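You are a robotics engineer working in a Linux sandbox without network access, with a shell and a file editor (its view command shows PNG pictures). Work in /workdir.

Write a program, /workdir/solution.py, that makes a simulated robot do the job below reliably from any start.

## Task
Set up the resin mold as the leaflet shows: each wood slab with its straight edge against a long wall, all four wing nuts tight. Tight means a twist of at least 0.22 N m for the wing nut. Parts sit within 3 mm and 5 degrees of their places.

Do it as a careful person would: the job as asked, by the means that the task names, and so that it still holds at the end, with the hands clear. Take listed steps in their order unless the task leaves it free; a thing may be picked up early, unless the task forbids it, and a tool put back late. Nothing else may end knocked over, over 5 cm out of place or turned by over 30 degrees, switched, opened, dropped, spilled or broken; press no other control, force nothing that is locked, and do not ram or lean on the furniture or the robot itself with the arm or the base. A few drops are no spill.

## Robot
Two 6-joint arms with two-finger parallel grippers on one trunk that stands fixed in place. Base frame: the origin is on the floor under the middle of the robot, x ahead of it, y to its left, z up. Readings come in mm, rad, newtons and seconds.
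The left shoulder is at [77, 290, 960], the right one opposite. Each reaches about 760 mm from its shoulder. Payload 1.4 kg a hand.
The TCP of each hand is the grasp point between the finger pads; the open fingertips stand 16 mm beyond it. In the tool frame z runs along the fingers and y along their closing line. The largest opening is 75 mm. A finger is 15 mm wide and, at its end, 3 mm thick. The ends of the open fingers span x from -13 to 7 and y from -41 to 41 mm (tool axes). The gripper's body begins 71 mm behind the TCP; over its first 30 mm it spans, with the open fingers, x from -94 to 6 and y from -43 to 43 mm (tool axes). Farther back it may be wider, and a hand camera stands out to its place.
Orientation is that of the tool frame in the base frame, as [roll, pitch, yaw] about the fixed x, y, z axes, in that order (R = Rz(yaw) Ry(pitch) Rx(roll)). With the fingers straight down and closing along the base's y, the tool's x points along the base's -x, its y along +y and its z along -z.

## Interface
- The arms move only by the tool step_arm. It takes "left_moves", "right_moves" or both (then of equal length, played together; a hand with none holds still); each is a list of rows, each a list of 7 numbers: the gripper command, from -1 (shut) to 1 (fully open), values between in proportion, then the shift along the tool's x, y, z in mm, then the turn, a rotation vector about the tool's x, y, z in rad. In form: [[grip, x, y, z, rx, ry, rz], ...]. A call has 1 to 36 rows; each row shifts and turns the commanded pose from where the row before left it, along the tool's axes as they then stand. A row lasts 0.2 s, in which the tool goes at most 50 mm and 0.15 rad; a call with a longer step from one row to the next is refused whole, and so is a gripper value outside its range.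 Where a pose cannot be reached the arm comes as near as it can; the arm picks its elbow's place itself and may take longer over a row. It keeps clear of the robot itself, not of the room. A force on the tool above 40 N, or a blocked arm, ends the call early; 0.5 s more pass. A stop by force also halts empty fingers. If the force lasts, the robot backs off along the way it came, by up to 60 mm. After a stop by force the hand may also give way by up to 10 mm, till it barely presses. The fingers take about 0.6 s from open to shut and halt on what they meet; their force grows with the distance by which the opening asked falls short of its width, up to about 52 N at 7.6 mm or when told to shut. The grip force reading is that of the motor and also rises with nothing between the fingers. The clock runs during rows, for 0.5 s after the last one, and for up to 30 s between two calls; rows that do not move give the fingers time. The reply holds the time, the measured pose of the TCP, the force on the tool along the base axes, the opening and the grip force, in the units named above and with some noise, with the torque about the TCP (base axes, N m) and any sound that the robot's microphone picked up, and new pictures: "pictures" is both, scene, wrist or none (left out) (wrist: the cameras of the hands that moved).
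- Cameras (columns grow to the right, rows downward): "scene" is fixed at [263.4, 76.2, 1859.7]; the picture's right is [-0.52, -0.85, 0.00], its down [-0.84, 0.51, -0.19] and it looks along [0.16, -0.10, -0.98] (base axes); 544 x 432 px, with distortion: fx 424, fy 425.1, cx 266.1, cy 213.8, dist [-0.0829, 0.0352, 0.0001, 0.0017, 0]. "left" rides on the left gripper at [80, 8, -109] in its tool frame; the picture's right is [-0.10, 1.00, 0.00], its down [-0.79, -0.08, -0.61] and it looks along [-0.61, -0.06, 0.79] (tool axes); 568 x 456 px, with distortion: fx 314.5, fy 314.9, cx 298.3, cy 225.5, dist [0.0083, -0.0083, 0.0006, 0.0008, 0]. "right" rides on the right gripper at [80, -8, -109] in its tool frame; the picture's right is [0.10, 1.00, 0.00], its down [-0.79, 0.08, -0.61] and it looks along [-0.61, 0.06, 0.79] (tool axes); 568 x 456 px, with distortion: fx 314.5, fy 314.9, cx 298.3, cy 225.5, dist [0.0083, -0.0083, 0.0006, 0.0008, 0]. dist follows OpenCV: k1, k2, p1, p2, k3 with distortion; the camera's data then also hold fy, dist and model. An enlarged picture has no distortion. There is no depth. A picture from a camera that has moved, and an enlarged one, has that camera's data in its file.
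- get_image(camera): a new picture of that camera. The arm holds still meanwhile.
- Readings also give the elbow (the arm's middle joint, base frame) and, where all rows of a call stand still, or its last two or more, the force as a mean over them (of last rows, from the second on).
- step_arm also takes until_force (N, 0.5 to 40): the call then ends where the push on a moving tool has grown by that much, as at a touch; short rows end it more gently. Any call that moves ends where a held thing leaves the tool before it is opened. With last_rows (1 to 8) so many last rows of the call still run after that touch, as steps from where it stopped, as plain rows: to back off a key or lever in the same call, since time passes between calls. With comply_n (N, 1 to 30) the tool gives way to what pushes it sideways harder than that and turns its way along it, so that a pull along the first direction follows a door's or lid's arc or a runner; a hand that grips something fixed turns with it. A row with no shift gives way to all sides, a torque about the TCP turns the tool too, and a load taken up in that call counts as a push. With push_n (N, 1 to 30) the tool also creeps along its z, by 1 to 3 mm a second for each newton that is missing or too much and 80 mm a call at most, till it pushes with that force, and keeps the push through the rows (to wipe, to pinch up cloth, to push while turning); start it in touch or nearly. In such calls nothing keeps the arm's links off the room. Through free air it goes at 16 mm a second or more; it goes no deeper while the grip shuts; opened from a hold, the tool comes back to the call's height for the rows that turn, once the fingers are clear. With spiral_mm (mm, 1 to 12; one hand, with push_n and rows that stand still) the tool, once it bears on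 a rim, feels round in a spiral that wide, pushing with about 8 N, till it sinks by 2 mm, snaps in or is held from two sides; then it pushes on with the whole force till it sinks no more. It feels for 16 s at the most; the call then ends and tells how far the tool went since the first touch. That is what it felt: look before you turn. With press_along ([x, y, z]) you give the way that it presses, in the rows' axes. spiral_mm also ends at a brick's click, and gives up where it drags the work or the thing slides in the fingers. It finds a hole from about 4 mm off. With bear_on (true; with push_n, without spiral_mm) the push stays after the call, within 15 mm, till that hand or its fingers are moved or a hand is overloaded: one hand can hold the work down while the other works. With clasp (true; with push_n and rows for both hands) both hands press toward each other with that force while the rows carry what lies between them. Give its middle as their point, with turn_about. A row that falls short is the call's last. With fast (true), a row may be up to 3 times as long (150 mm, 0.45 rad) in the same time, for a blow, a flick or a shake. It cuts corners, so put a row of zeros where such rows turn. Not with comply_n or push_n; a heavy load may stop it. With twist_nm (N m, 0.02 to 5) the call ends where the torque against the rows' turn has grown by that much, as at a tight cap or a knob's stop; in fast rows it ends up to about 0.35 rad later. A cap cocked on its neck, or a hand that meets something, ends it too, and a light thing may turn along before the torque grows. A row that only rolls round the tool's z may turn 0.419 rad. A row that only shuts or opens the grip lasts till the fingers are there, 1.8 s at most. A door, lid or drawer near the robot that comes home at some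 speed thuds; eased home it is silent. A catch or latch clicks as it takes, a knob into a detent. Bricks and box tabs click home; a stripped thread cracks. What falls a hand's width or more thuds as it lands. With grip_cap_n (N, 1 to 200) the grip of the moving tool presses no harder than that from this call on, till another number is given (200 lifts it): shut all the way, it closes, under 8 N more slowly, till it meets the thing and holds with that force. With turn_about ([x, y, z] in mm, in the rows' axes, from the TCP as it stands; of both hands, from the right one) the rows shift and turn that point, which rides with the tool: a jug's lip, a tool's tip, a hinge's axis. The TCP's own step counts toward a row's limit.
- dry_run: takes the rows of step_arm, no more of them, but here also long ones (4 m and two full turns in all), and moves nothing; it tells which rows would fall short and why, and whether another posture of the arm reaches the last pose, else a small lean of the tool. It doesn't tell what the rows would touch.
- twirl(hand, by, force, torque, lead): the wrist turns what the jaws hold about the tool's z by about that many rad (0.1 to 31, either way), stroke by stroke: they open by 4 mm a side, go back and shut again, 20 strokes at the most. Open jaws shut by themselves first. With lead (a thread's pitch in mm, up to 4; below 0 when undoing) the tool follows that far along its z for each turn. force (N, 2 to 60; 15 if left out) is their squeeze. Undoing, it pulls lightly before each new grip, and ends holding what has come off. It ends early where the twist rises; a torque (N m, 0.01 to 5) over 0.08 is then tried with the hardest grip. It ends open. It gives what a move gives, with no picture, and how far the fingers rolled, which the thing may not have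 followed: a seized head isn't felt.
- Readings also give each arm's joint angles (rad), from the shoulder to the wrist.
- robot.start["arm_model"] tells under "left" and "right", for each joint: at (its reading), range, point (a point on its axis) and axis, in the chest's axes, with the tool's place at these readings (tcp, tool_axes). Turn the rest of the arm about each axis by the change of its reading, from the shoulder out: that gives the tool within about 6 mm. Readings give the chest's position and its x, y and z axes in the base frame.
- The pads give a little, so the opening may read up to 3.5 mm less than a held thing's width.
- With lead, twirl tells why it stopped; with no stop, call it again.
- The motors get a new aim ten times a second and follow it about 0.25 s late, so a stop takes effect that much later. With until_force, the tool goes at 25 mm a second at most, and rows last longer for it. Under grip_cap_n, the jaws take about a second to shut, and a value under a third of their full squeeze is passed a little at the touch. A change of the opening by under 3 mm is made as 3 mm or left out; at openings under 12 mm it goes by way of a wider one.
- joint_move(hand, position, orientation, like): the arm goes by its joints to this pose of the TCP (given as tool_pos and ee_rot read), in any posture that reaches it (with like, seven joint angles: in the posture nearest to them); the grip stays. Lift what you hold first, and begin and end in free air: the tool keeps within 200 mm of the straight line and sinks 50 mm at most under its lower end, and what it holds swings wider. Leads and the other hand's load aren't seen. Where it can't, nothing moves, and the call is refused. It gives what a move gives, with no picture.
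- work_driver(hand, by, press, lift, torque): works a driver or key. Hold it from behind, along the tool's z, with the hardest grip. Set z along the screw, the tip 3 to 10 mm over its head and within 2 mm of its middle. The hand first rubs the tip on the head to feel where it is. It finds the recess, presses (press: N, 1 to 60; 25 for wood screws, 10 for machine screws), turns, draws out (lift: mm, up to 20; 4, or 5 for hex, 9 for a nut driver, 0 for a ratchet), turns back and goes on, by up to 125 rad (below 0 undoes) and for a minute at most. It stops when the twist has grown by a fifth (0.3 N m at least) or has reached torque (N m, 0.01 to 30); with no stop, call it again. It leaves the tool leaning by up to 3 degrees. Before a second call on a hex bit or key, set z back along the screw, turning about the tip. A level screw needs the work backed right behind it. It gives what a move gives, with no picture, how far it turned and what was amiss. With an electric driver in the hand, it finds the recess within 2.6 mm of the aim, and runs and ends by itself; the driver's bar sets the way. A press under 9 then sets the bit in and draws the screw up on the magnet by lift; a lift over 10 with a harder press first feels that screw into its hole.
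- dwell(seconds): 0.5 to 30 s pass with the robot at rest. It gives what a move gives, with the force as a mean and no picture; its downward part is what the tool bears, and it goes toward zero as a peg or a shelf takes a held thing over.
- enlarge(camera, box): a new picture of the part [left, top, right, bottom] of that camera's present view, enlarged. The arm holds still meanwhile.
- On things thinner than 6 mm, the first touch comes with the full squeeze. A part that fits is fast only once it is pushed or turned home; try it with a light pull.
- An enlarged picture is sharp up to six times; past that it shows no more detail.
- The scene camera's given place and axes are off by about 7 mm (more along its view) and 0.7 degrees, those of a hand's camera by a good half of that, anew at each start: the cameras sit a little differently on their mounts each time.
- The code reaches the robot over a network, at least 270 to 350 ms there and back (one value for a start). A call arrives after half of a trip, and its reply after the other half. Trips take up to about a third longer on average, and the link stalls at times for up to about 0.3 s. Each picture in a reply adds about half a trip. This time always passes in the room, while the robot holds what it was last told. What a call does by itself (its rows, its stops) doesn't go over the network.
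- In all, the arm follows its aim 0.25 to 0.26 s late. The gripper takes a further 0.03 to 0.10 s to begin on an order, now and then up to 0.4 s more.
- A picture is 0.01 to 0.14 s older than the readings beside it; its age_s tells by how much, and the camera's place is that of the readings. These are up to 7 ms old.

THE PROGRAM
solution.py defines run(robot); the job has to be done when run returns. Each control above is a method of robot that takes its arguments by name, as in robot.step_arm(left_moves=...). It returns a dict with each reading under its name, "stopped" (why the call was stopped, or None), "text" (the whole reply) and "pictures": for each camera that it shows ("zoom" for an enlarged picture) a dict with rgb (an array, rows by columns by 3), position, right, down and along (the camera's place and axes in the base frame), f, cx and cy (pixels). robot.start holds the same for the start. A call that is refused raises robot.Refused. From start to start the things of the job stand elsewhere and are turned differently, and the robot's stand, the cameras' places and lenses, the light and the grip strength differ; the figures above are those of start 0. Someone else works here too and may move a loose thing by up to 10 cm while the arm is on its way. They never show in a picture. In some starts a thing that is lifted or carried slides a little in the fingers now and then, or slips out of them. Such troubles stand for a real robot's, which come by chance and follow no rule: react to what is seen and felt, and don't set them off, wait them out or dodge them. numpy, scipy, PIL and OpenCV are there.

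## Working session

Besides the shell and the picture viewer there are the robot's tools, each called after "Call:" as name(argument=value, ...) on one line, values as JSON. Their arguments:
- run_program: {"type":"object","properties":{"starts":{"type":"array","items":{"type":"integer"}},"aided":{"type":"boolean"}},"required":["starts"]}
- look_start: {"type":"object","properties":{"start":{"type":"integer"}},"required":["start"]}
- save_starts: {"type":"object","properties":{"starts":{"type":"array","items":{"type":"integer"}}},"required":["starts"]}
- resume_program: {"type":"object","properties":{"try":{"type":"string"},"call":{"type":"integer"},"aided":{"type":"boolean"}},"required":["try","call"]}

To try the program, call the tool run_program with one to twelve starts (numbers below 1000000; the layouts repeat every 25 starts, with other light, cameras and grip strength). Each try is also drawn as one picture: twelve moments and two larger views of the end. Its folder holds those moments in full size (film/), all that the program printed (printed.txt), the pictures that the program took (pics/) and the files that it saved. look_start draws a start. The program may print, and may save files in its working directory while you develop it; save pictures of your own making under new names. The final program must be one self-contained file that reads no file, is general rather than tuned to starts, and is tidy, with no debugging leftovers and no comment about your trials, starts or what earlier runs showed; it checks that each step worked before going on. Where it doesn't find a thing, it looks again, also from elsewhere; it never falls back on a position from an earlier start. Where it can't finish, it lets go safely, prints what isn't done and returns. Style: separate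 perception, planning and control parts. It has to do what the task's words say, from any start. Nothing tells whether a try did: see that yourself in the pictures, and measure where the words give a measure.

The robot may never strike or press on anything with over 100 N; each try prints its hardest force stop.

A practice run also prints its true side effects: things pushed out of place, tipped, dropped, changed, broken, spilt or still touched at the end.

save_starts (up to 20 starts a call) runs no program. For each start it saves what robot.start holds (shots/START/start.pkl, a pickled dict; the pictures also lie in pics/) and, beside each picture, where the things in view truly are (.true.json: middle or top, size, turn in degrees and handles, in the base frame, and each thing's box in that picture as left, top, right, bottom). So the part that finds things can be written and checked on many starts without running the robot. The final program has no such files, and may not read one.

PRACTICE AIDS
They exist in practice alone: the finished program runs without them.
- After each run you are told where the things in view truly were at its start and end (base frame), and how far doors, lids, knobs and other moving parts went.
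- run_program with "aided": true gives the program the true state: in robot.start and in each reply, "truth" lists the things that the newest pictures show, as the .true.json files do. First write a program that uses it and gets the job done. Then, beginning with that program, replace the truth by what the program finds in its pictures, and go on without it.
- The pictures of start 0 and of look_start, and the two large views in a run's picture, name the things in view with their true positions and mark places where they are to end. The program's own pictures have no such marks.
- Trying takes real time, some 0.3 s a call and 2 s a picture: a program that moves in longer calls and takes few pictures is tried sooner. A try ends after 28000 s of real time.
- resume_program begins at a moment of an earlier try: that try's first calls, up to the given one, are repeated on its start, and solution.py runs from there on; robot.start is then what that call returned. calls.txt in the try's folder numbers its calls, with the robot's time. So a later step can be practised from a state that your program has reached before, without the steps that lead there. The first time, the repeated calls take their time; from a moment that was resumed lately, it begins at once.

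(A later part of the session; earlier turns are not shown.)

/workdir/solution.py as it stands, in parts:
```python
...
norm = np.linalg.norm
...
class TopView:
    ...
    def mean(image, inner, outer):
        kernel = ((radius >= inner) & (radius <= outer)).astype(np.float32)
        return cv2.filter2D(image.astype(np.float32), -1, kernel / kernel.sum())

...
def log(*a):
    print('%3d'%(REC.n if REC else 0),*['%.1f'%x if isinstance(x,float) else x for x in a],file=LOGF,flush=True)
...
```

```bash
cd /workdir; python dev/final.py; sed -n 1,60p solution.py; cat src/c_belief.py | sed -n 1,141p
```

```text
unused run
unused local swell _eye
unused local edges _eye
unused local swell _eye
unused top set()
undefined set()
2816 lines
"""Sets up the resin mold: long walls, short walls, slabs, clamp bars and wing nuts.

Lengths are in mm, angles in rad unless a name says otherwise, poses are 4 x 4 matrices.
The parts of this file: geometry, models, perception, planning, control, the job.
"""
import functools
import itertools

import cv2
import numpy as np
from scipy import ndimage
from scipy.spatial import ConvexHull
from scipy.spatial.transform import Rotation

# ======================================================================================
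# Geometry
# ======================================================================================
inv = np.linalg.inv
norm = np.linalg.norm
rad = np.radians
UP = np.array([0.0, 0.0, 1.0])


def cheapest(options):
    """Of options (cost, choice), the cheapest choice whose cost is finite, or None."""
    cost, choice = min(options, key=lambda option: option[0], default=(np.inf, None))
    return choice if cost < np.inf else None


def rot(vector):
    return cv2.Rodrigues(np.asarray(vector, float))[0]


def rotvec(matrix):
    return Rotation.from_matrix(matrix[:3, :3]).as_rotvec()


def rot_x(angle):
    c, s = np.cos(angle), np.sin(angle)
    return np.array([[1, 0, 0], [0, c, -s], [0, s, c]])


def rot_y(angle):
    c, s = np.cos(angle), np.sin(angle)
    return np.array([[c, 0, s], [0, 1, 0], [-s, 0, c]])


def rot_z(angle):
    c, s = np.cos(angle), np.sin(angle)
    return np.array([[c, -s, 0], [s, c, 0], [0, 0, 1]])


def skew(vector):
    x, y, z = vector
    return np.array([[0, -z, y], [z, 0, -x], [-y, x, 0]])


def pose(rotation=np.eye(3), position=(0, 0, 0)):
    out = np.eye(4)
    out[:3, :3], out[:3, 3] = rotation, position
# ======================================================================================
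# Perception: what is believed about the poses, and how surely
# ======================================================================================
class Node:
    """A pose relative to a parent's. Its state moves by twists in the parent's axes."""

    def __init__(self, parent, local):
        self.parent, self.state, self.slot = parent, local, None

    @property
    def pose(self):
        return self.state if self.parent is None else self.parent.pose @ self.state

    def step(self, change):
        self.state = nudged(self.state, change)

    def twists(self):
        """How the node moves, as a twist about the origin, for each entry of its state."""
        axes = np.eye(3) if self.parent is None else self.parent.pose[:3, :3]
        return np.block([[axes, skew(self.pose[:3, 3]) @ axes], [np.zeros((3, 3)), axes]])


class Body(Node):
    """A part, with how much of it the last fit saw and how much of that agreed.

    One that may have fallen can lie on its side, or on other parts.
    """

    def __init__(self, shape, parent, local):
        super().__init__(parent, local)
        self.shape, self.seen, self.support, self.fallen = shape, 0.0, 0.0, False

    @property
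    def upright_pose(self):
        """The pose of a lying part's righted shape; of those that look alike, the one that is most nearly upright."""
        frames = [self.pose @ flat(0, 0, 0, turn) @ self.shape.upright for turn in np.arange(0, 6, self.shape.period)]
        return max(frames, key=lambda frame: round(frame[2, 2], 3))


class Hand(Node):
    """Where a tool truly is, given the readings: the arm's foot, joints and links are all a little off."""
    FOOT, ZERO, FLEX, PLAY = (slice(6 * i, 6 * i + 6) for i in range(4))
    USUAL = np.r_[0, 0, 0, 0, -0.014, 0, np.zeros(6), 0, 0.0012, 0.002, 0.012, 0.005, 0, np.zeros(6)]
    PLAY_SPREAD = np.array([2.2, 1.0, 1.2, 1.6, 1.6, 1.5]) / 1000
    SPREAD = np.r_[2, 2, 2, 0.003, 0.006, 0.001, 0.012, 0.015, 0.012, 0.035, 0.035, 0.045,
                   0, 0.001, 0.002, 0.01, 0.015, 0, PLAY_SPREAD]

    def __init__(self, foot):
        super().__init__(None, self.USUAL)
        self.foot, self.joints, self.torques = foot, np.zeros(6), np.zeros(6)

    def read(self, joints):
        self.joints, self.torques = joints, weight_torques(joints)

    def errors(self, torques):
        return self.state[self.ZERO] + self.state[self.FLEX] * torques + self.state[self.PLAY]

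    @property
    def true_foot(self):
        return nudged(self.foot, self.state[self.FOOT])

    @property
    def pose(self):
        return self.true_foot @ arm_chain(self.joints + self.errors(self.torques))[2]

    def true_joints(self, tool):
        """How the joints truly stand with the tool at this pose, and the arm's stretch."""
        return arm_joints(inv(self.true_foot) @ tool)

    def readings(self, true_joints):
        return true_joints - self.errors(weight_torques(true_joints))

    def joints_for(self, tool):
        """The joint readings at which the tool is truly at this pose, or as near it as the arm reaches."""
        return bent(self.readings(self.true_joints(tool)[0]), 0.42)

    def pose_at(self, joints):
        return self.true_foot @ arm_chain(joints + self.errors(weight_torques(joints)))[2]

    def step(self, change):
        self.state = self.state + change

    def twists(self):
        foot = self.true_foot
        points, axes, _ = arm_chain(self.joints + self.errors(self.torques))
        axes = axes @ foot[:3, :3].T
        joints = np.c_[np.cross(apply(foot, points), axes), axes].T
        return np.hstack([Node(None, foot).twists(), joints, joints * self.torques, joints])


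class Belief:
    """The joint uncertainty of all nodes: a Kalman filter whose mean the nodes hold."""

    def __init__(self):
        self.nodes, self.covariance = [], np.zeros((0, 0))

    def add(self, node, sigma):
        size = len(self.covariance)
        node.slot = slice(size, size + len(sigma))
        self.covariance = np.pad(self.covariance, (0, len(sigma)))
        self.nodes.append(node)
        self.loosen(node, sigma)
        return node

    def loosen(self, node, sigma):
        self.covariance[node.slot, node.slot] += np.diag(np.square(sigma))

    def forget(self, node, sigma, part=slice(None)):
        """Makes a node's state, or a part of it, this uncertain and unrelated to the rest."""
        entries = np.arange(len(self.covariance))[node.slot][part]
        self.covariance[entries], self.covariance[:, entries] = 0, 0
        self.covariance[entries, entries] = np.square(sigma)

    def twists(self, node):
        out = np.zeros((6, len(self.covariance)))
        while node is not None:
            if node.slot is not None:
                out[:, node.slot] = node.twists()
            node = node.parent
        return out

    def relative(self, node, other):
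        """How the node moves against the other, as a twist about its own origin, for each entry."""
        twists = self.twists(node) - self.twists(other)
        twists[:3] -= skew(node.pose[:3, 3]) @ twists[3:]
        return twists

    def step(self, change):
        for node in self.nodes:
            node.step(change[node.slot])

    def save(self):
        return [node.state for node in self.nodes], self.covariance.copy()

    def restore(self, saved):
        states, covariance = saved
        self.nodes, self.covariance = self.nodes[:len(states)], covariance.copy()
        for node, state in zip(self.nodes, states):
            node.state = state
```

```bash
cd /workdir; sed -n '/^# Control: the arms\|^# Control/,/^# Control: looking/p' solution.py | sed -n 1,250p; grep -n -i "start [0-9]\|trial\|earlier run\|debug\|todo\|open(\|pickle\|truth" solution.py
```

```text
# Control: the arms
# ======================================================================================
STIFFNESS = np.array([80.0, 80.0, 80.0, 12.0, 10.0, 10.0])  # N m per rad
STICTION = np.array([3.5, 12.0, 7.0, 6.0, 4.5, 5.0]) / 1000  # how far a joint's aim leads it
MOST_SAG = np.array([0.03, 0.09, 0.11, 0.08, 0.04, 0.06])


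class Mishap(Exception):
    """A step did not work out."""


class Arm:
    """One arm with its gripper and camera. Poses are true ones, as the belief has them.

    The soft joints stay behind their aim: by the sag from weight, and by what friction keeps stuck.
    The order is the opening that the fingers were last told, the load is the part between them.
    """

    def __init__(self, rig, name):
        self.rig, self.name, start, belief = rig, name, rig.reply, rig.world.belief
        foot = pose(position=np.add(start["chest position"], (60, 300 * SIDE[name], 0)))
        self.hand = belief.add(Hand(foot), Hand.SPREAD)
        picture = start["pictures"][name]
        mount = inv(self.read_pose()) @ picture_pose(picture)
        self.camera = belief.add(Camera(self.hand, mount, picture), spread(3.5, 0.3))
        self.note_readings()
        self.aim, self.order = self.joints, self.opening
        self.sag, self.stuck = np.zeros(6), np.zeros(6)
        self.fingers_seen, self.load, self.parked = False, None, False

    def reading(self, what):
        return self.rig.reply[f"{self.name}_{what}"]

    def read_pose(self):
        return pose(Rotation.from_euler("xyz", self.reading("ee_rot")).as_matrix(), self.reading("tool_pos"))

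    def note_readings(self):
        self.joints = arm_joints(inv(self.hand.foot) @ self.read_pose())[0]
        self.opening = self.reading("grip_width")
        self.hand.read(self.joints)

    @property
    def pose(self):
        return self.hand.pose

    def rows(self, aims, pace, turn_pace, ease):
        """Rows of step_arm that lead through the aims of the joints; eased ones keep the soft arm from swinging."""
        def steps(path):
            frames = [arm_chain(joints)[2] for joints in path]
            return [difference(inv(a) @ b, np.eye(4)) for a, b in zip(frames, frames[1:])]

        path = [self.aim]
        for aim in aims:
            for count in itertools.count(1 + int(np.abs(aim - path[-1])[1:4].max() * 300 / pace)):
                stage = np.linspace(path[-1], aim, count + 1)
                if all(norm(step[:3]) <= pace and norm(step[3:]) <= turn_pace for step in steps(stage)):
                    break
            path.extend(stage[1:])
        if ease:
            marks = np.arange(len(path))
            progress = np.convolve(np.pad(marks, 2, "edge"), np.ones(3) / 3, "valid")
            path = np.array([np.interp(progress, marks, column) for column in np.transpose(path)]).T
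        grip = float(np.clip(2 * self.order / FULL_OPENING - 1, -1, 1))
        return [[grip, *map(float, step)] for step in steps(path)]

    def drive(self, aims, pace=35.0, turn_pace=0.13, look=False, opening=None, ease=False, **options):
        """Leads the joints' aim through the given values, once the fingers are at the opening if one is given."""
        rows, aims, self.parked = [], [bent(aim, 0.33) for aim in aims], False
        if opening is not None:
            self.order = opening
            rows = self.rows([self.aim], pace, turn_pace, False)
        if aims:
            rows += self.rows(aims, pace, turn_pace, ease)
        for first in range(0, len(rows), 36):
            pictures = "wrist" if look and first + 36 >= len(rows) else "none"
            moves = {f"{self.name}_moves": rows[first:first + 36]}
            reply = self.rig.call("step_arm", pictures=pictures, **moves, **options)
            if reply["stopped"]:
                self.aim, self.stuck = self.joints, np.zeros(6)
                if "twist_nm" in options and "torque" in reply["stopped"]:
                    return
                raise Mishap(f"the {self.name} arm was stopped: {reply['stopped']}")
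        self.aim = aims[-1] if aims else self.aim

    def lead(self, start, end):
        """By how much the aim must lead for the joints to go from start to end against friction."""
        return np.clip(self.stuck + 3 * (end - start), -STICTION, STICTION)

    def travel(self, path, learn=0.7, **options):
        """Moves freely through the joint readings of the path."""
        aims, start = [], self.joints
        for joints in path:
            self.stuck = self.lead(start, joints)
            aims.append(joints + self.sag + self.stuck)
            start = joints
        self.drive(aims, ease=True, **options)
        if norm((arm_chain(path[-1])[2] - arm_chain(self.joints)[2])[:3, 3]) > 35:
            self.aim, self.sag, self.stuck = self.joints, np.zeros(6), np.zeros(6)
            raise Mishap(f"the {self.name} arm did not get where it was sent")
        self.sag = np.clip(self.sag + learn * (path[-1] - self.joints), -MOST_SAG, MOST_SAG)

    def press(self, poses, force=(0, 0, 0), **options):
        """Leads the tool through the poses, with the aim beyond them by what gives the force, in N."""
        aims, start = [], self.joints
        for tool, push in zip(poses, np.broadcast_to(force, (len(poses), 3))):
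            joints = self.hand.joints_for(tool)
            points, axes, frame = arm_chain(joints)
            self.stuck, start = self.lead(start, joints), joints
            torques = np.cross(axes, frame[:3, 3] - points) @ push / 1000
            aims.append(joints + self.sag + self.stuck + torques / STIFFNESS)
        self.drive(aims, **options)

    def relax(self, **options):
        """Brings the aim back to where the tool is, so that it stops pressing."""
        self.stuck = np.zeros(6)
        self.drive([self.joints + self.sag], **options)

    def line(self, start, end, step=25.0):
        """Joint readings along the straight way between two poses."""
        way = difference(end, start)
        count = max(1, int(np.ceil(max(norm(way[:3]) / step, norm(way[3:]) / 0.12))))
        return [self.hand.joints_for(blend(start, end, (i + 1) / count)) for i in range(count)]

    def move(self, *targets, **options):
        """Moves freely along straight ways through the poses."""
        starts = (self.pose, *targets)
        self.travel([joints for a, b in zip(starts, targets) for joints in self.line(a, b)], **options)

    def miss(self, target):
        return difference(target, self.pose)

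    def settle(self, target, across=0.8, along=1.5, tries=4, turn=0.012):
        """Corrects till the tool is within so many mm of the pose, sideways and in height."""
        for _ in range(tries):
            miss = self.miss(target)
            if norm(miss[:2]) < across and abs(miss[2]) < along and norm(miss[3:]) < turn:
                break
            self.move(target, learn=0.5)

    def set_opening(self, opening, **options):
        self.drive([], opening=opening, **options)

    @property
    def twist(self):
        """The torque against a clockwise turn of the hanging tool, in N m."""
        return self.reading("ft_torque")[2]

    def carrying(self, frame):
        """The tool's pose that puts what it holds at the frame."""
        return frame @ inv(self.load.state)

    def points(self):
        """Points all over the hand and what it holds, in the tool's axes."""
        points = hand_points(round(max(self.order, self.opening)))
        if self.load is None:
            return points
        return np.vstack([points, apply(self.load.state, self.load.shape.underside)])

    def screens(self):
        """What of the hand hides things from its camera."""
        return [(self.pose, hand_solids(round(self.opening)), 1.5 if self.fingers_seen else 7.0)]

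    def calibrate_camera(self, sight):
        """Finds where the camera sits, from the open fingertips in its picture."""
        belief = self.rig.world.belief
        before = belief.save()
        tips = [Body(FingerShape(side), self.hand, pose(position=(0, side * self.opening / 2, 0))) for side in (-1, 1)]
        fit(belief, sight.views, self.camera, tips, reaches=(20, 12, 6, 3, 2.5))
        self.fingers_seen = min(tip.support for tip in tips) > 0.85
        if not self.fingers_seen:
            belief.restore(before)

    def body_screens(self):
        """What of the arm hides things from other cameras."""
        points = apply(self.hand.true_foot, arm_chain(self.joints)[0])
        joints = [points[0] - 150 * UP, *points[1:5], apply(self.pose, (-30, 0, -70)), self.camera.pose[:3, 3]]
        cube = box(*[(-42, 42)] * 3)
        links = [Solid(np.vstack([a + cube, b + cube])) for a, b in zip(joints, joints[1:])]
        return [(np.eye(4), links, 0.0), (self.pose, hand_solids(round(self.opening)), 5.0)]


class Rig:
    """The robot with its two arms and three cameras."""

    def __init__(self, robot, world):
        self.robot, self.world, self.reply = robot, world, robot.start
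        self.arms = [Arm(self, name) for name in SIDE]
        picture = robot.start["pictures"]["scene"]
        self.scene_camera = world.belief.add(Camera(None, picture_pose(picture), picture), spread(8, 0.6))

    def call(self, control, **arguments):
        try:
            reply = getattr(self.robot, control)(**arguments)
        except self.robot.Refused as refusal:
            raise Mishap(f"{control} was refused: {refusal}") from refusal
        if "left_tool_pos" in reply:
            self.reply = reply
            for arm in self.arms:
                arm.note_readings()
        return reply

    def picture(self, camera):
        return View(self.call("get_image", camera=camera)["pictures"][camera])

    def enlarged(self, camera, view, centre, times):
        """An enlarged picture round a pixel of the camera's whole view."""
        size = view.size / times
        corner = np.clip(centre - size / 2, 0, view.size - size)
        window = [int(value) for value in (*corner, *(corner + size))]
        return View(self.robot.enlarge(camera=camera, box=window)["pictures"]["zoom"])

    def scene_sight(self, area=None, grain=1.1):
        """The scene camera's picture, with enlarged ones of about grain mm a pixel that cover the area's points."""
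        view = self.picture("scene")
        screens = [screen for arm in self.arms for screen in arm.body_screens()]
        sight = Sight(self.scene_camera, [view], lambda: list(screens))
        if area is None:
            return sight
        local = apply(inv(self.scene_camera.pose), area)
        times = np.clip(np.median(local[:, 2]) / view.focal[0] / grain, 1.5, 6)
        pixels = view.project(local)
        pixels, size = pixels[view.shows(pixels, 0)], view.size / times
        while len(pixels) > 0.02 * len(area):
            corner = pixels[pixels[:, 1].argmin()]
            band = pixels[pixels[:, 1] < corner[1] + size[1] - 6]
            centre = np.array([band[:, 0].min(), corner[1]]) - 3 + size / 2
            sight.views.append(self.enlarged("scene", view, centre, times))
            pixels = pixels[(np.abs(pixels - centre) > size / 2 - 2).any(axis=1)]
        return sight

    def hand_sight(self, arm, close_up=None, times=3.0):
        """The picture that came with the arm's last move, or a new one, and an enlarged one round a point."""
        picture = self.reply["pictures"].get(arm.name)
        views = [View(picture) if picture else self.picture(arm.name)]
        if close_up is not None:
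            centre = views[0].project(apply(inv(arm.camera.pose), close_up))
            views.append(self.enlarged(arm.name, views[0], centre, times))
        self.world.belief.forget(arm.hand, Hand.PLAY_SPREAD, Hand.PLAY)
        arm.hand.state = arm.hand.state * (np.arange(len(arm.hand.state)) < Hand.PLAY.start)
        return Sight(arm.camera, views, arm.screens)


# ======================================================================================
# Control: looking, taking, carrying and fitting
```

```bash
cd /workdir; cp solution.py dev/final_071.py; cp -r src src_071; grep -c "log(" solution.py; md5sum solution.py
```

```text
1
5a2214eabe0dd98ee7e6797dca321104  solution.py
```

Call:
run_program(starts=[283,284,285,286,287,288,289,290,291,292,293,294])

```text
start 283: the program ran to its end; ended at 1511 s after 514 calls; force stops 0; side effects: none; picture: runs/071_start283/film.png
truly, at the start (base frame, mm): long mold wall middle [492.0, 198.0, 753.0], turned -1.0 degrees; short mold wall middle [434.0, -3.0, 753.0], turned 179.0 degrees; walnut slab middle [542.0, -198.0, 749.0], turned 1.0 degrees; clamp bar middle [549.0, 317.0, 749.0], turned -91.0 degrees; long mold wall middle [564.0, 262.0, 753.0], turned -5.0 degrees; short mold wall middle [394.0, -124.0, 753.0], turned -2.0 degrees; maple slab middle [574.0, -293.0, 749.0], turned 8.0 degrees; clamp bar middle [544.0, 446.0, 749.0], turned 18.0 degrees; wing nut middle [530.0, -460.0, 750.0], turned 112.0 degrees; wing nut middle [633.0, -380.0, 750.0], turned 16.0 degrees; wing nut middle [600.0, -444.0, 750.0], turned 93.0 degrees; wing nut middle [766.0, -436.0, 750.0], turned -67.0 degrees; mold base middle [570.0, 0.0, 772.0], turned -90.0 degrees
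truly, at the end (base frame, mm): long mold wall middle [645.0, 2.0, 768.0], turned 91.0 degrees; short mold wall middle [560.0, 116.0, 768.0], turned -89.0 degrees; walnut slab middle [518.0, -3.0, 764.0], turned -89.0 degrees; clamp bar middle [562.0, 61.0, 782.0], turned -89.0 degrees; long mold wall middle [482.0, -2.0, 768.0], turned -89.0 degrees; short mold wall middle [568.0, -116.0, 768.0], turned -89.0 degrees; maple slab middle [611.0, 2.0, 764.0], turned 92.0 degrees; clamp bar middle [566.0, -61.0, 782.0], turned 91.0 degrees; wing nut middle [481.0, 58.0, 801.0], turned -104.0 degrees; wing nut middle [484.0, -62.0, 801.0], turned 47.0 degrees; wing nut middle [643.0, 62.0, 801.0], turned 65.0 degrees; wing nut middle [646.0, -58.0, 801.0], turned 50.0 degrees

start 284: the program ran to its end; ended at 1554 s after 539 calls; force stops 0; side effects: none; picture: runs/071_start284/film.png
truly, at the start (base frame, mm): long mold wall middle [565.0, 259.0, 753.0], turned 2.0 degrees; short mold wall middle [387.0, 249.0, 753.0], turned 7.0 degrees; walnut slab middle [490.0, -151.0, 749.0], turned 5.0 degrees; clamp bar middle [461.0, 549.0, 749.0], turned -99.0 degrees; long mold wall middle [609.0, 316.0, 753.0], turned 3.0 degrees; short mold wall middle [372.0, 74.0, 753.0], turned -11.0 degrees; maple slab middle [612.0, -244.0, 749.0], turned 1.0 degrees; clamp bar middle [617.0, 412.0, 749.0], turned -121.0 degrees; wing nut middle [397.0, -333.0, 750.0], turned 25.0 degrees; wing nut middle [563.0, -306.0, 750.0], turned 161.0 degrees; wing nut middle [509.0, -408.0, 750.0], turned 56.0 degrees; wing nut middle [617.0, -415.0, 750.0], turned 107.0 degrees
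truly, at the end (base frame, mm): long mold wall middle [477.0, 62.0, 768.0], turned -93.0 degrees; short mold wall middle [553.0, -57.0, 768.0], turned -93.0 degrees; walnut slab middle [512.0, 59.0, 764.0], turned -93.0 degrees; clamp bar middle [561.0, 120.0, 782.0], turned -92.0 degrees; long mold wall middle [640.0, 55.0, 768.0], turned 87.0 degrees; short mold wall middle [564.0, 174.0, 768.0], turned -93.0 degrees; maple slab middle [606.0, 56.0, 764.0], turned 87.0 degrees; clamp bar middle [556.0, -1.0, 782.0], turned -93.0 degrees; wing nut middle [481.0, 123.0, 801.0], turned 64.0 degrees; wing nut middle [642.0, 116.0, 801.0], turned -121.0 degrees; wing nut middle [475.0, 3.0, 801.0], turned 39.0 degrees; wing nut middle [637.0, -4.0, 801.0], turned -137.0 degrees

start 285: the program ran to its end; ended at 1607 s after 549 calls; force stops 0; side effects: none; picture: runs/071_start285/film.png
truly, at the start (base frame, mm): long mold wall middle [607.0, 182.0, 753.0], turned 4.0 degrees; short mold wall middle [413.0, 159.0, 753.0], turned -32.0 degrees; walnut slab middle [535.0, -201.0, 749.0], turned -2.0 degrees; clamp bar middle [488.0, 310.0, 749.0], turned -89.0 degrees; long mold wall middle [617.0, 244.0, 753.0], turned 4.0 degrees; short mold wall middle [388.0, -37.0, 753.0], turned -12.0 degrees; maple slab middle [514.0, -285.0, 749.0], turned -172.0 degrees; clamp bar middle [633.0, 399.0, 749.0], turned 12.0 degrees; wing nut middle [419.0, -360.0, 750.0], turned 110.0 degrees; wing nut middle [511.0, -370.0, 750.0], turned 45.0 degrees; wing nut middle [460.0, -391.0, 750.0], turned -84.0 degrees; wing nut middle [688.0, -369.0, 750.0], turned 64.0 degrees; mold base middle [570.0, 0.0, 772.0], turned -90.0 degrees
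truly, at the end (base frame, mm): long mold wall middle [646.0, -2.0, 768.0], turned 86.0 degrees; short mold wall middle [573.0, 119.0, 768.0], turned -94.0 degrees; walnut slab middle [518.0, 5.0, 764.0], turned -94.0 degrees; clamp bar middle [569.0, 64.0, 782.0], turned -94.0 degrees; long mold wall middle [483.0, 8.0, 768.0], turned -94.0 degrees; short mold wall middle [556.0, -112.0, 768.0], turned -94.0 degrees; maple slab middle [612.0, 0.0, 764.0], turned 86.0 degrees; clamp bar middle [561.0, -56.0, 782.0], turned -93.0 degrees; wing nut middle [480.0, -51.0, 801.0], turned -141.0 degrees; wing nut middle [488.0, 69.0, 801.0], turned 62.0 degrees; wing nut middle [650.0, 58.0, 801.0], turned -122.0 degrees; wing nut middle [642.0, -61.0, 801.0], turned 41.0 degrees

start 286: the program ran to its end; ended at 1443 s after 501 calls; force stops 0; side effects: none; picture: runs/071_start286/film.png
truly, at the start (base frame, mm): long mold wall middle [559.0, 241.0, 753.0], turned -10.0 degrees; short mold wall middle [425.0, 108.0, 753.0], turned 4.0 degrees; walnut slab middle [550.0, -138.0, 749.0], turned -3.0 degrees; clamp bar middle [454.0, 372.0, 749.0], turned -92.0 degrees; long mold wall middle [514.0, 309.0, 753.0], turned -1.0 degrees; short mold wall middle [407.0, -58.0, 753.0], turned -172.0 degrees; maple slab middle [578.0, -242.0, 749.0], turned 8.0 degrees; clamp bar middle [628.0, 438.0, 749.0], turned 163.0 degrees; wing nut middle [425.0, -253.0, 750.0], turned -31.0 degrees; wing nut middle [523.0, -315.0, 750.0], turned 175.0 degrees; wing nut middle [593.0, -317.0, 750.0], turned 158.0 degrees; wing nut middle [759.0, -298.0, 750.0], turned -77.0 degrees; mold base middle [570.0, 50.0, 772.0], turned -90.0 degrees
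truly, at the end (base frame, mm): long mold wall middle [647.0, 48.0, 768.0], turned 88.0 degrees; short mold wall middle [569.0, 166.0, 768.0], turned 88.0 degrees; walnut slab middle [519.0, 51.0, 764.0], turned -92.0 degrees; clamp bar middle [568.0, 112.0, 782.0], turned -92.0 degrees; long mold wall middle [484.0, 54.0, 768.0], turned -92.0 degrees; short mold wall middle [560.0, -65.0, 768.0], turned 88.0 degrees; maple slab middle [612.0, 49.0, 764.0], turned 88.0 degrees; clamp bar middle [563.0, -9.0, 782.0], turned 88.0 degrees; wing nut middle [487.0, 114.0, 801.0], turned 64.0 degrees; wing nut middle [482.0, -6.0, 801.0], turned -141.0 degrees; wing nut middle [649.0, 108.0, 801.0], turned -121.0 degrees; wing nut middle [644.0, -12.0, 801.0], turned -137.0 degrees

start 287: the program ran to its end; ended at 1626 s after 543 calls; force stops 0; side effects: none; picture: runs/071_start287/film.png
truly, at the start (base frame, mm): long mold wall middle [560.0, 338.0, 753.0], turned -2.0 degrees; short mold wall middle [378.0, 234.0, 753.0], turned -154.0 degrees; walnut slab middle [554.0, -55.0, 749.0], turned -5.0 degrees; clamp bar middle [574.0, 505.0, 749.0], turned 87.0 degrees; long mold wall middle [531.0, 404.0, 753.0], turned -172.0 degrees; short mold wall middle [385.0, 47.0, 753.0], turned 6.0 degrees; maple slab middle [500.0, -156.0, 749.0], turned 3.0 degrees; clamp bar middle [554.0, 592.0, 749.0], turned 108.0 degrees; wing nut middle [412.0, -330.0, 750.0], turned -178.0 degrees; wing nut middle [473.0, -235.0, 750.0], turned -64.0 degrees; wing nut middle [672.0, -317.0, 750.0], turned 65.0 degrees; wing nut middle [776.0, -189.0, 750.0], turned -18.0 degrees; mold base middle [570.0, 150.0, 772.0], turned -90.0 degrees
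truly, at the end (base frame, mm): long mold wall middle [485.0, 155.0, 768.0], turned -93.0 degrees; short mold wall middle [571.0, 267.0, 768.0], turned -93.0 degrees; walnut slab middle [520.0, 153.0, 764.0], turned -93.0 degrees; clamp bar middle [569.0, 212.0, 782.0], turned 87.0 degrees; long mold wall middle [647.0, 146.0, 768.0], turned 87.0 degrees; short mold wall middle [559.0, 35.0, 768.0], turned -94.0 degrees; maple slab middle [612.0, 146.0, 764.0], turned 87.0 degrees; clamp bar middle [562.0, 90.0, 782.0], turned 87.0 degrees; wing nut middle [482.0, 96.0, 801.0], turned -143.0 degrees; wing nut middle [488.0, 215.0, 801.0], turned -120.0 degrees; wing nut middle [650.0, 206.0, 801.0], turned 58.0 degrees; wing nut middle [643.0, 87.0, 801.0], turned 49.0 degrees

start 288: the program ran to its end; ended at 1348 s after 461 calls; force stops 0; side effects: none; picture: runs/071_start288/film.png
truly, at the start (base frame, mm): long mold wall middle [498.0, 396.0, 753.0], turned -5.0 degrees; short mold wall middle [372.0, 280.0, 753.0], turned 7.0 degrees; walnut slab middle [527.0, -14.0, 749.0], turned -1.0 degrees; clamp bar middle [407.0, 540.0, 749.0], turned 91.0 degrees; long mold wall middle [533.0, 471.0, 753.0], turned 3.0 degrees; short mold wall middle [382.0, 54.0, 753.0], turned 4.0 degrees; maple slab middle [544.0, -100.0, 749.0], turned 4.0 degrees; clamp bar middle [468.0, 600.0, 749.0], turned 79.0 degrees; wing nut middle [358.0, -194.0, 750.0], turned 20.0 degrees; wing nut middle [508.0, -201.0, 750.0], turned 116.0 degrees; wing nut middle [494.0, -291.0, 750.0], turned -34.0 degrees; wing nut middle [570.0, -256.0, 750.0], turned -116.0 degrees; mold base middle [520.0, 200.0, 772.0], turned -90.0 degrees; mold leaflet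 middle [755.0, 178.0, 873.0], turned -91.0 degrees
truly, at the end (base frame, mm): long mold wall middle [430.0, 201.0, 768.0], turned -92.0 degrees; short mold wall middle [506.0, 82.0, 768.0], turned -92.0 degrees; walnut slab middle [465.0, 198.0, 764.0], turned -92.0 degrees; clamp bar middle [513.0, 258.0, 782.0], turned 88.0 degrees; long mold wall middle [593.0, 196.0, 768.0], turned 88.0 degrees; short mold wall middle [514.0, 315.0, 768.0], turned 88.0 degrees; maple slab middle [557.0, 197.0, 764.0], turned 88.0 degrees; clamp bar middle [509.0, 138.0, 782.0], turned 88.0 degrees; wing nut middle [432.0, 261.0, 801.0], turned 46.0 degrees; wing nut middle [428.0, 141.0, 801.0], turned 21.0 degrees; wing nut middle [594.0, 255.0, 801.0], turned 49.0 degrees; wing nut middle [590.0, 135.0, 801.0], turned -150.0 degrees

start 289: the program ran to its end; ended at 1431 s after 490 calls; force stops 0; side effects: none; picture: runs/071_start289/film.png
truly, at the start (base frame, mm): long mold wall middle [550.0, 189.0, 753.0], turned -4.0 degrees; short mold wall middle [358.0, 82.0, 753.0], turned -175.0 degrees; walnut slab middle [537.0, -209.0, 749.0], turned -4.0 degrees; clamp bar middle [596.0, 336.0, 749.0], turned -89.0 degrees; long mold wall middle [562.0, 255.0, 753.0], turned -172.0 degrees; short mold wall middle [402.0, -79.0, 753.0], turned 153.0 degrees; maple slab middle [524.0, -295.0, 749.0], turned 3.0 degrees; clamp bar middle [556.0, 407.0, 749.0], turned 98.0 degrees; wing nut middle [451.0, -400.0, 750.0], turned 132.0 degrees; wing nut middle [524.0, -378.0, 750.0], turned -15.0 degrees; wing nut middle [616.0, -407.0, 750.0], turned -79.0 degrees; wing nut middle [767.0, -304.0, 750.0], turned 125.0 degrees; mold base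 middle [570.0, 0.0, 772.0], turned -90.0 degrees
truly, at the end (base frame, mm): long mold wall middle [481.0, 10.0, 768.0], turned -93.0 degrees; short mold wall middle [569.0, 122.0, 768.0], turned -92.0 degrees; walnut slab middle [516.0, 6.0, 764.0], turned -93.0 degrees; clamp bar middle [560.0, -54.0, 782.0], turned -93.0 degrees; long mold wall middle [644.0, 2.0, 768.0], turned 87.0 degrees; short mold wall middle [556.0, -110.0, 768.0], turned 87.0 degrees; maple slab middle [610.0, 5.0, 764.0], turned 87.0 degrees; clamp bar middle [565.0, 67.0, 782.0], turned 87.0 degrees; wing nut middle [485.0, 70.0, 801.0], turned -117.0 degrees; wing nut middle [479.0, -50.0, 801.0], turned 36.0 degrees; wing nut middle [647.0, 63.0, 801.0], turned 59.0 degrees; wing nut middle [641.0, -57.0, 801.0], turned 38.0 degrees

start 290: the program ran to its end; ended at 1526 s after 519 calls; force stops 0; side effects: none; picture: runs/071_start290/film.png
truly, at the start (base frame, mm): long mold wall middle [555.0, 245.0, 753.0], turned -1.0 degrees; short mold wall middle [379.0, 129.0, 753.0], turned 151.0 degrees; walnut slab middle [562.0, -168.0, 749.0], turned -2.0 degrees; clamp bar middle [526.0, 381.0, 749.0], turned 83.0 degrees; long mold wall middle [550.0, 308.0, 753.0], turned 0.0 degrees; short mold wall middle [371.0, -89.0, 753.0], turned -164.0 degrees; maple slab middle [552.0, -251.0, 749.0], turned 1.0 degrees; clamp bar middle [665.0, 495.0, 749.0], turned -102.0 degrees; wing nut middle [381.0, -412.0, 750.0], turned -91.0 degrees; wing nut middle [404.0, -331.0, 750.0], turned -75.0 degrees; wing nut middle [545.0, -333.0, 750.0], turned 171.0 degrees; wing nut middle [565.0, -439.0, 750.0], turned -55.0 degrees; mold base middle [570.0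, 50.0, 772.0], turned -90.0 degrees
truly, at the end (base frame, mm): long mold wall middle [479.0, 57.0, 768.0], turned -93.0 degrees; short mold wall middle [567.0, 168.0, 768.0], turned 87.0 degrees; walnut slab middle [514.0, 53.0, 764.0], turned -93.0 degrees; clamp bar middle [565.0, 113.0, 782.0], turned 87.0 degrees; long mold wall middle [642.0, 47.0, 768.0], turned 87.0 degrees; short mold wall middle [552.0, -64.0, 768.0], turned 87.0 degrees; maple slab middle [607.0, 48.0, 764.0], turned 87.0 degrees; clamp bar middle [557.0, -8.0, 782.0], turned -93.0 degrees; wing nut middle [476.0, -2.0, 801.0], turned -142.0 degrees; wing nut middle [483.0, 117.0, 801.0], turned -130.0 degrees; wing nut middle [645.0, 108.0, 801.0], turned -110.0 degrees; wing nut middle [638.0, -12.0, 801.0], turned 51.0 degrees

start 291: the program ran to its end; ended at 1484 s after 516 calls; force stops 0; side effects: none; picture: runs/071_start291/film.png
truly, at the start (base frame, mm): long mold wall middle [554.0, 198.0, 753.0], turned -2.0 degrees; short mold wall middle [374.0, 88.0, 753.0], turned 10.0 degrees; walnut slab middle [536.0, -198.0, 749.0], turned 3.0 degrees; clamp bar middle [556.0, 315.0, 749.0], turned -90.0 degrees; long mold wall middle [526.0, 264.0, 753.0], turned 0.0 degrees; short mold wall middle [400.0, -128.0, 753.0], turned -3.0 degrees; maple slab middle [478.0, -305.0, 749.0], turned -15.0 degrees; clamp bar middle [672.0, 430.0, 749.0], turned -148.0 degrees; wing nut middle [417.0, -479.0, 750.0], turned -152.0 degrees; wing nut middle [521.0, -431.0, 750.0], turned -105.0 degrees; wing nut middle [687.0, -356.0, 750.0], turned 21.0 degrees; wing nut middle [751.0, -314.0, 750.0], turned -135.0 degrees; mold base middle [570.0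, 0.0, 772.0], turned -90.0 degrees
truly, at the end (base frame, mm): long mold wall middle [482.0, 9.0, 768.0], turned -93.0 degrees; short mold wall middle [570.0, 120.0, 768.0], turned 87.0 degrees; walnut slab middle [517.0, 6.0, 764.0], turned -93.0 degrees; clamp bar middle [567.0, 66.0, 782.0], turned -93.0 degrees; long mold wall middle [645.0, 0.0, 768.0], turned 87.0 degrees; short mold wall middle [557.0, -111.0, 768.0], turned -93.0 degrees; maple slab middle [611.0, 1.0, 764.0], turned 86.0 degrees; clamp bar middle [560.0, -55.0, 782.0], turned -94.0 degrees; wing nut middle [479.0, -50.0, 801.0], turned -143.0 degrees; wing nut middle [486.0, 70.0, 801.0], turned -116.0 degrees; wing nut middle [648.0, 60.0, 801.0], turned 56.0 degrees; wing nut middle [641.0, -60.0, 801.0], turned 42.0 degrees

start 292: the program ran to its end; ended at 1595 s after 554 calls; force stops 0; side effects: none; picture: runs/071_start292/film.png
truly, at the start (base frame, mm): long mold wall middle [517.0, 206.0, 753.0], turned 4.0 degrees; short mold wall middle [434.0, 28.0, 753.0], turned 5.0 degrees; walnut slab middle [537.0, -195.0, 749.0], turned -1.0 degrees; clamp bar middle [590.0, 336.0, 749.0], turned 105.0 degrees; long mold wall middle [556.0, 256.0, 753.0], turned 1.0 degrees; short mold wall middle [378.0, -89.0, 753.0], turned -10.0 degrees; maple slab middle [493.0, -288.0, 749.0], turned 1.0 degrees; clamp bar middle [466.0, 421.0, 749.0], turned 78.0 degrees; wing nut middle [409.0, -364.0, 750.0], turned -116.0 degrees; wing nut middle [474.0, -394.0, 750.0], turned -178.0 degrees; wing nut middle [596.0, -395.0, 750.0], turned 87.0 degrees; wing nut middle [723.0, -316.0, 750.0], turned 139.0 degrees
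truly, at the end (base frame, mm): long mold wall middle [483.0, 7.0, 768.0], turned -92.0 degrees; short mold wall middle [568.0, 120.0, 768.0], turned 88.0 degrees; walnut slab middle [518.0, 4.0, 764.0], turned -92.0 degrees; clamp bar middle [561.0, -56.0, 782.0], turned 88.0 degrees; long mold wall middle [646.0, 0.0, 768.0], turned 88.0 degrees; short mold wall middle [559.0, -112.0, 768.0], turned -92.0 degrees; maple slab middle [611.0, 2.0, 764.0], turned 88.0 degrees; clamp bar middle [567.0, 65.0, 782.0], turned 88.0 degrees; wing nut middle [486.0, 68.0, 801.0], turned -123.0 degrees; wing nut middle [481.0, -52.0, 801.0], turned -150.0 degrees; wing nut middle [648.0, 61.0, 801.0], turned 52.0 degrees; wing nut middle [643.0, -59.0, 801.0], turned -135.0 degrees

start 293: the program ran to its end; ended at 1469 s after 497 calls; force stops 0; side effects: none; picture: runs/071_start293/film.png
truly, at the start (base frame, mm): long mold wall middle [515.0, 264.0, 753.0], turned 16.0 degrees; short mold wall middle [403.0, 126.0, 753.0], turned 7.0 degrees; walnut slab middle [559.0, -138.0, 749.0], turned -4.0 degrees; clamp bar middle [504.0, 527.0, 749.0], turned 71.0 degrees; long mold wall middle [534.0, 345.0, 753.0], turned 1.0 degrees; short mold wall middle [399.0, -57.0, 753.0], turned -1.0 degrees; maple slab middle [553.0, -231.0, 749.0], turned 5.0 degrees; clamp bar middle [605.0, 411.0, 749.0], turned -97.0 degrees; wing nut middle [407.0, -313.0, 750.0], turned -80.0 degrees; wing nut middle [492.0, -424.0, 750.0], turned 150.0 degrees; wing nut middle [557.0, -401.0, 750.0], turned -148.0 degrees; wing nut middle [566.0, -335.0, 750.0], turned -63.0 degrees
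truly, at the end (base frame, mm): long mold wall middle [479.0, 60.0, 768.0], turned -93.0 degrees; short mold wall middle [567.0, 171.0, 768.0], turned 87.0 degrees; walnut slab middle [514.0, 57.0, 764.0], turned -93.0 degrees; clamp bar middle [557.0, -4.0, 782.0], turned 87.0 degrees; long mold wall middle [642.0, 52.0, 768.0], turned 87.0 degrees; short mold wall middle [555.0, -60.0, 768.0], turned -93.0 degrees; maple slab middle [608.0, 52.0, 764.0], turned 87.0 degrees; clamp bar middle [563.0, 117.0, 782.0], turned -93.0 degrees; wing nut middle [483.0, 120.0, 801.0], turned -114.0 degrees; wing nut middle [477.0, 1.0, 801.0], turned -141.0 degrees; wing nut middle [645.0, 112.0, 801.0], turned 59.0 degrees; wing nut middle [639.0, -7.0, 801.0], turned 45.0 degrees

start 294: the program ran to its end; ended at 1373 s after 483 calls; force stops 0; side effects: none; picture: runs/071_start294/film.png
truly, at the start (base frame, mm): long mold wall middle [524.0, 210.0, 753.0], turned -2.0 degrees; short mold wall middle [362.0, 83.0, 753.0], turned 3.0 degrees; walnut slab middle [471.0, -211.0, 749.0], turned 0.0 degrees; clamp bar middle [515.0, 324.0, 749.0], turned -93.0 degrees; long mold wall middle [555.0, 266.0, 753.0], turned 3.0 degrees; short mold wall middle [392.0, -96.0, 753.0], turned 5.0 degrees; maple slab middle [596.0, -311.0, 749.0], turned -2.0 degrees; clamp bar middle [691.0, 445.0, 749.0], turned -36.0 degrees; wing nut middle [502.0, -479.0, 750.0], turned -162.0 degrees; wing nut middle [563.0, -396.0, 750.0], turned 35.0 degrees; wing nut middle [712.0, -373.0, 750.0], turned 12.0 degrees; wing nut middle [642.0, -403.0, 750.0], turned -150.0 degrees; mold base middle [570.0, 0.0, 772.0], turned -90.0 degrees
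truly, at the end (base frame, mm): long mold wall middle [639.0, -3.0, 768.0], turned 92.0 degrees; short mold wall middle [552.0, 109.0, 768.0], turned 92.0 degrees; walnut slab middle [511.0, -11.0, 764.0], turned -88.0 degrees; clamp bar middle [554.0, 54.0, 782.0], turned -88.0 degrees; long mold wall middle [476.0, -10.0, 768.0], turned -88.0 degrees; short mold wall middle [562.0, -123.0, 768.0], turned -88.0 degrees; maple slab middle [604.0, -4.0, 764.0], turned 92.0 degrees; clamp bar middle [560.0, -68.0, 782.0], turned -88.0 degrees; wing nut middle [474.0, 50.0, 801.0], turned -104.0 degrees; wing nut middle [479.0, -70.0, 801.0], turned 33.0 degrees; wing nut middle [641.0, -63.0, 801.0], turned 51.0 degrees; wing nut middle [636.0, 56.0, 801.0], turned -112.0 degrees
```

```bash
cd /workdir; grep -n "log(" solution.py; md5sum solution.py dev/final_071.py runs/071_start283/solution.py; wc -c runs/071_*/printed.txt | tail -13; cat > /tmp/chk.py <<'EOF'
import numpy as np
# end poses as reported: L long, S short, W walnut, M maple, B bar, N nut
E={283:"L 645 2 768 91;S 560 116 768 -89;W 518 -3 764 -89;B 562 61 782 -89;L 482 -2 768 -89;S 568 -116 768 -89;M 611 2 764 92;B 566 -61 782 91;N 481 58 801 0;N 484 -62 801 0;N 643 62 801 0;N 646 -58 801 0",
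284:"L 477 62 768 -93;S 553 -57 768 -93;W 512 59 764 -93;B 561 120 782 -92;L 640 55 768 87;S 564 174 768 -93;M 606 56 764 87;B 556 -1 782 -93;N 481 123 801 0;N 642 116 801 0;N 475 3 801 0;N 637 -4 801 0",
285:"L 646 -2 768 86;S 573 119 768 -94;W 518 5 764 -94;B 569 64 782 -94;L 483 8 768 -94;S 556 -112 768 -94;M 612 0 764 86;B 561 -56 782 -93;N 480 -51 801 0;N 488 69 801 0;N 650 58 801 0;N 642 -61 801 0",
286:"L 647 48 768 88;S 569 166 768 88;W 519 51 764 -92;B 568 112 782 -92;L 484 54 768 -92;S 560 -65 768 88;M 612 49 764 88;B 563 -9 782 88;N 487 114 801 0;N 482 -6 801 0;N 649 108 801 0;N 644 -12 801 0",
287:"L 485 155 768 -93;S 571 267 768 -93;W 520 153 764 -93;B 569 212 782 87;L 647 146 768 87;S 559 35 768 -94;M 612 146 764 87;B 562 90 782 87;N 482 96 801 0;N 488 215 801 0;N 650 206 801 0;N 643 87 801 0",
288:"L 430 201 768 -92;S 506 82 768 -92;W 465 198 764 -92;B 513 258 782 88;L 593 196 768 88;S 514 315 768 88;M 557 197 764 88;B 509 138 782 88;N 432 261 801 0;N 428 141 801 0;N 594 255 801 0;N 590 135 801 0",
289:"L 481 10 768 -93;S 569 122 768 -92;W 516 6 764 -93;B 560 -54 782 -93;L 644 2 768 87;S 556 -110 768 87;M 610 5 764 87;B 565 67 782 87;N 485 70 801 0;N 479 -50 801 0;N 647 63 801 0;N 641 -57 801 0",
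290:"L 479 57 768 -93;S 567 168 768 87;W 514 53 764 -93;B 565 113 782 87;L 642 47 768 87;S 552 -64 768 87;M 607 48 764 87;B 557 -8 782 -93;N 476 -2 801 0;N 483 117 801 0;N 645 108 801 0;N 638 -12 801 0",
291:"L 482 9 768 -93;S 570 120 768 87;W 517 6 764 -93;B 567 66 782 -93;L 645 0 768 87;S 557 -111 768 -93;M 611 1 764 86;B 560 -55 782 -94;N 479 -50 801 0;N 486 70 801 0;N 648 60 801 0;N 641 -60 801 0",
292:"L 483 7 768 -92;S 568 120 768 88;W 518 4 764 -92;B 561 -56 782 88;L 646 0 768 88;S 559 -112 768 -92;M 611 2 764 88;B 567 65 782 88;N 486 68 801 0;N 481 -52 801 0;N 648 61 801 0;N 643 -59 801 0",
293:"L 479 60 768 -93;S 567 171 768 87;W 514 57 764 -93;B 557 -4 782 87;L 642 52 768 87;S 555 -60 768 -93;M 608 52 764 87;B 563 117 782 -93;N 483 120 801 0;N 477 1 801 0;N 645 112 801 0;N 639 -7 801 0",
294:"L 639 -3 768 92;S 552 109 768 92;W 511 -11 764 -88;B 554 54 782 -88;L 476 -10 768 -88;S 562 -123 768 -88;M 604 -4 764 92;B 560 -68 782 -88;N 474 50 801 0;N 479 -70 801 0;N 641 -63 801 0;N 636 56 801 0"}
for s,t in E.items():
    P=[(p[0],np.array(p[1:].split(),float)) for p in t.split(';')]
    N=np.array([v[:2] for k,v in P if k=='N']);c=N.mean(0);d=N-c;nom=np.sign(d)*[81,60]
    a=np.arctan2((nom[:,0]*d[:,1]-nom[:,1]*d[:,0]).sum(),(nom*d).sum());R=np.array([[np.cos(a),np.sin(a)],[-np.sin(a),np.cos(a)]])
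    worst=[]
    for k,v in P:
        x,y=R@(v[:2]-c);sx,sy=np.sign([x,y])
        goal,yaw,per={'L':((81*sx,0,768),90*sx,360),'S':((0,116*sy,768),90,180),'B':((0,60*sy,782),90,180),'W':((-46,0,764),-90,360),'M':((46.9,0,764),90,360),'N':((81*sx,60*sy,801),None,0)}[k]
        worst.append((np.linalg.norm(np.array([x,y,v[2]])-goal),0 if yaw is None else abs((v[3]-np.degrees(a)-yaw+per/2)%per-per/2),k))
    print(s,'worst mm %.1f (%s)  worst deg %.1f'%(max(worst)[0],max(worst)[2],max(w[1] for w in worst)))
EOF
python /tmp/chk.py; head -3 runs/071_start284/calls.txt; grep -ci "left the tool\|thud" runs/071_*/calls.txt
```

```text
760:    red, green, blue = np.moveaxis(np.log(rgb + 12.0), -1, 0)
5a2214eabe0dd98ee7e6797dca321104  solution.py
5a2214eabe0dd98ee7e6797dca321104  dev/final_071.py
5a2214eabe0dd98ee7e6797dca321104  runs/071_start283/solution.py
0 runs/071_start283/printed.txt
0 runs/071_start284/printed.txt
0 runs/071_start285/printed.txt
0 runs/071_start286/printed.txt
0 runs/071_start287/printed.txt
0 runs/071_start288/printed.txt
0 runs/071_start289/printed.txt
0 runs/071_start290/printed.txt
0 runs/071_start291/printed.txt
0 runs/071_start292/printed.txt
0 runs/071_start293/printed.txt
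0 runs/071_start294/printed.txt
0 total
283 worst mm 1.9 (W)  worst deg 0.6
284 worst mm 2.7 (W)  worst deg 0.5
285 worst mm 2.1 (W)  worst deg 0.8
286 worst mm 1.9 (W)  worst deg 0.2
287 worst mm 2.5 (M)  worst deg 0.8
288 worst mm 1.6 (W)  worst deg 0.0
289 worst mm 2.8 (W)  worst deg 0.6
290 worst mm 2.5 (W)  worst deg 0.4
291 worst mm 1.9 (W)  worst deg 0.5
292 worst mm 2.5 (W)  worst deg 0.4
293 worst mm 2.2 (M)  worst deg 0.2
294 worst mm 2.4 (W)  worst deg 0.3
1 2.6 s step_arm
2 5.4 s step_arm
3 5.7 s get_image
runs/071_start283/calls.txt:0
runs/071_start284/calls.txt:0
runs/071_start285/calls.txt:0
runs/071_start286/calls.txt:0
runs/071_start287/calls.txt:0
runs/071_start288/calls.txt:0
runs/071_start289/calls.txt:0
runs/071_start290/calls.txt:0
runs/071_start291/calls.txt:0
runs/071_start292/calls.txt:0
runs/071_start293/calls.txt:0
runs/071_start294/calls.txt:0
```

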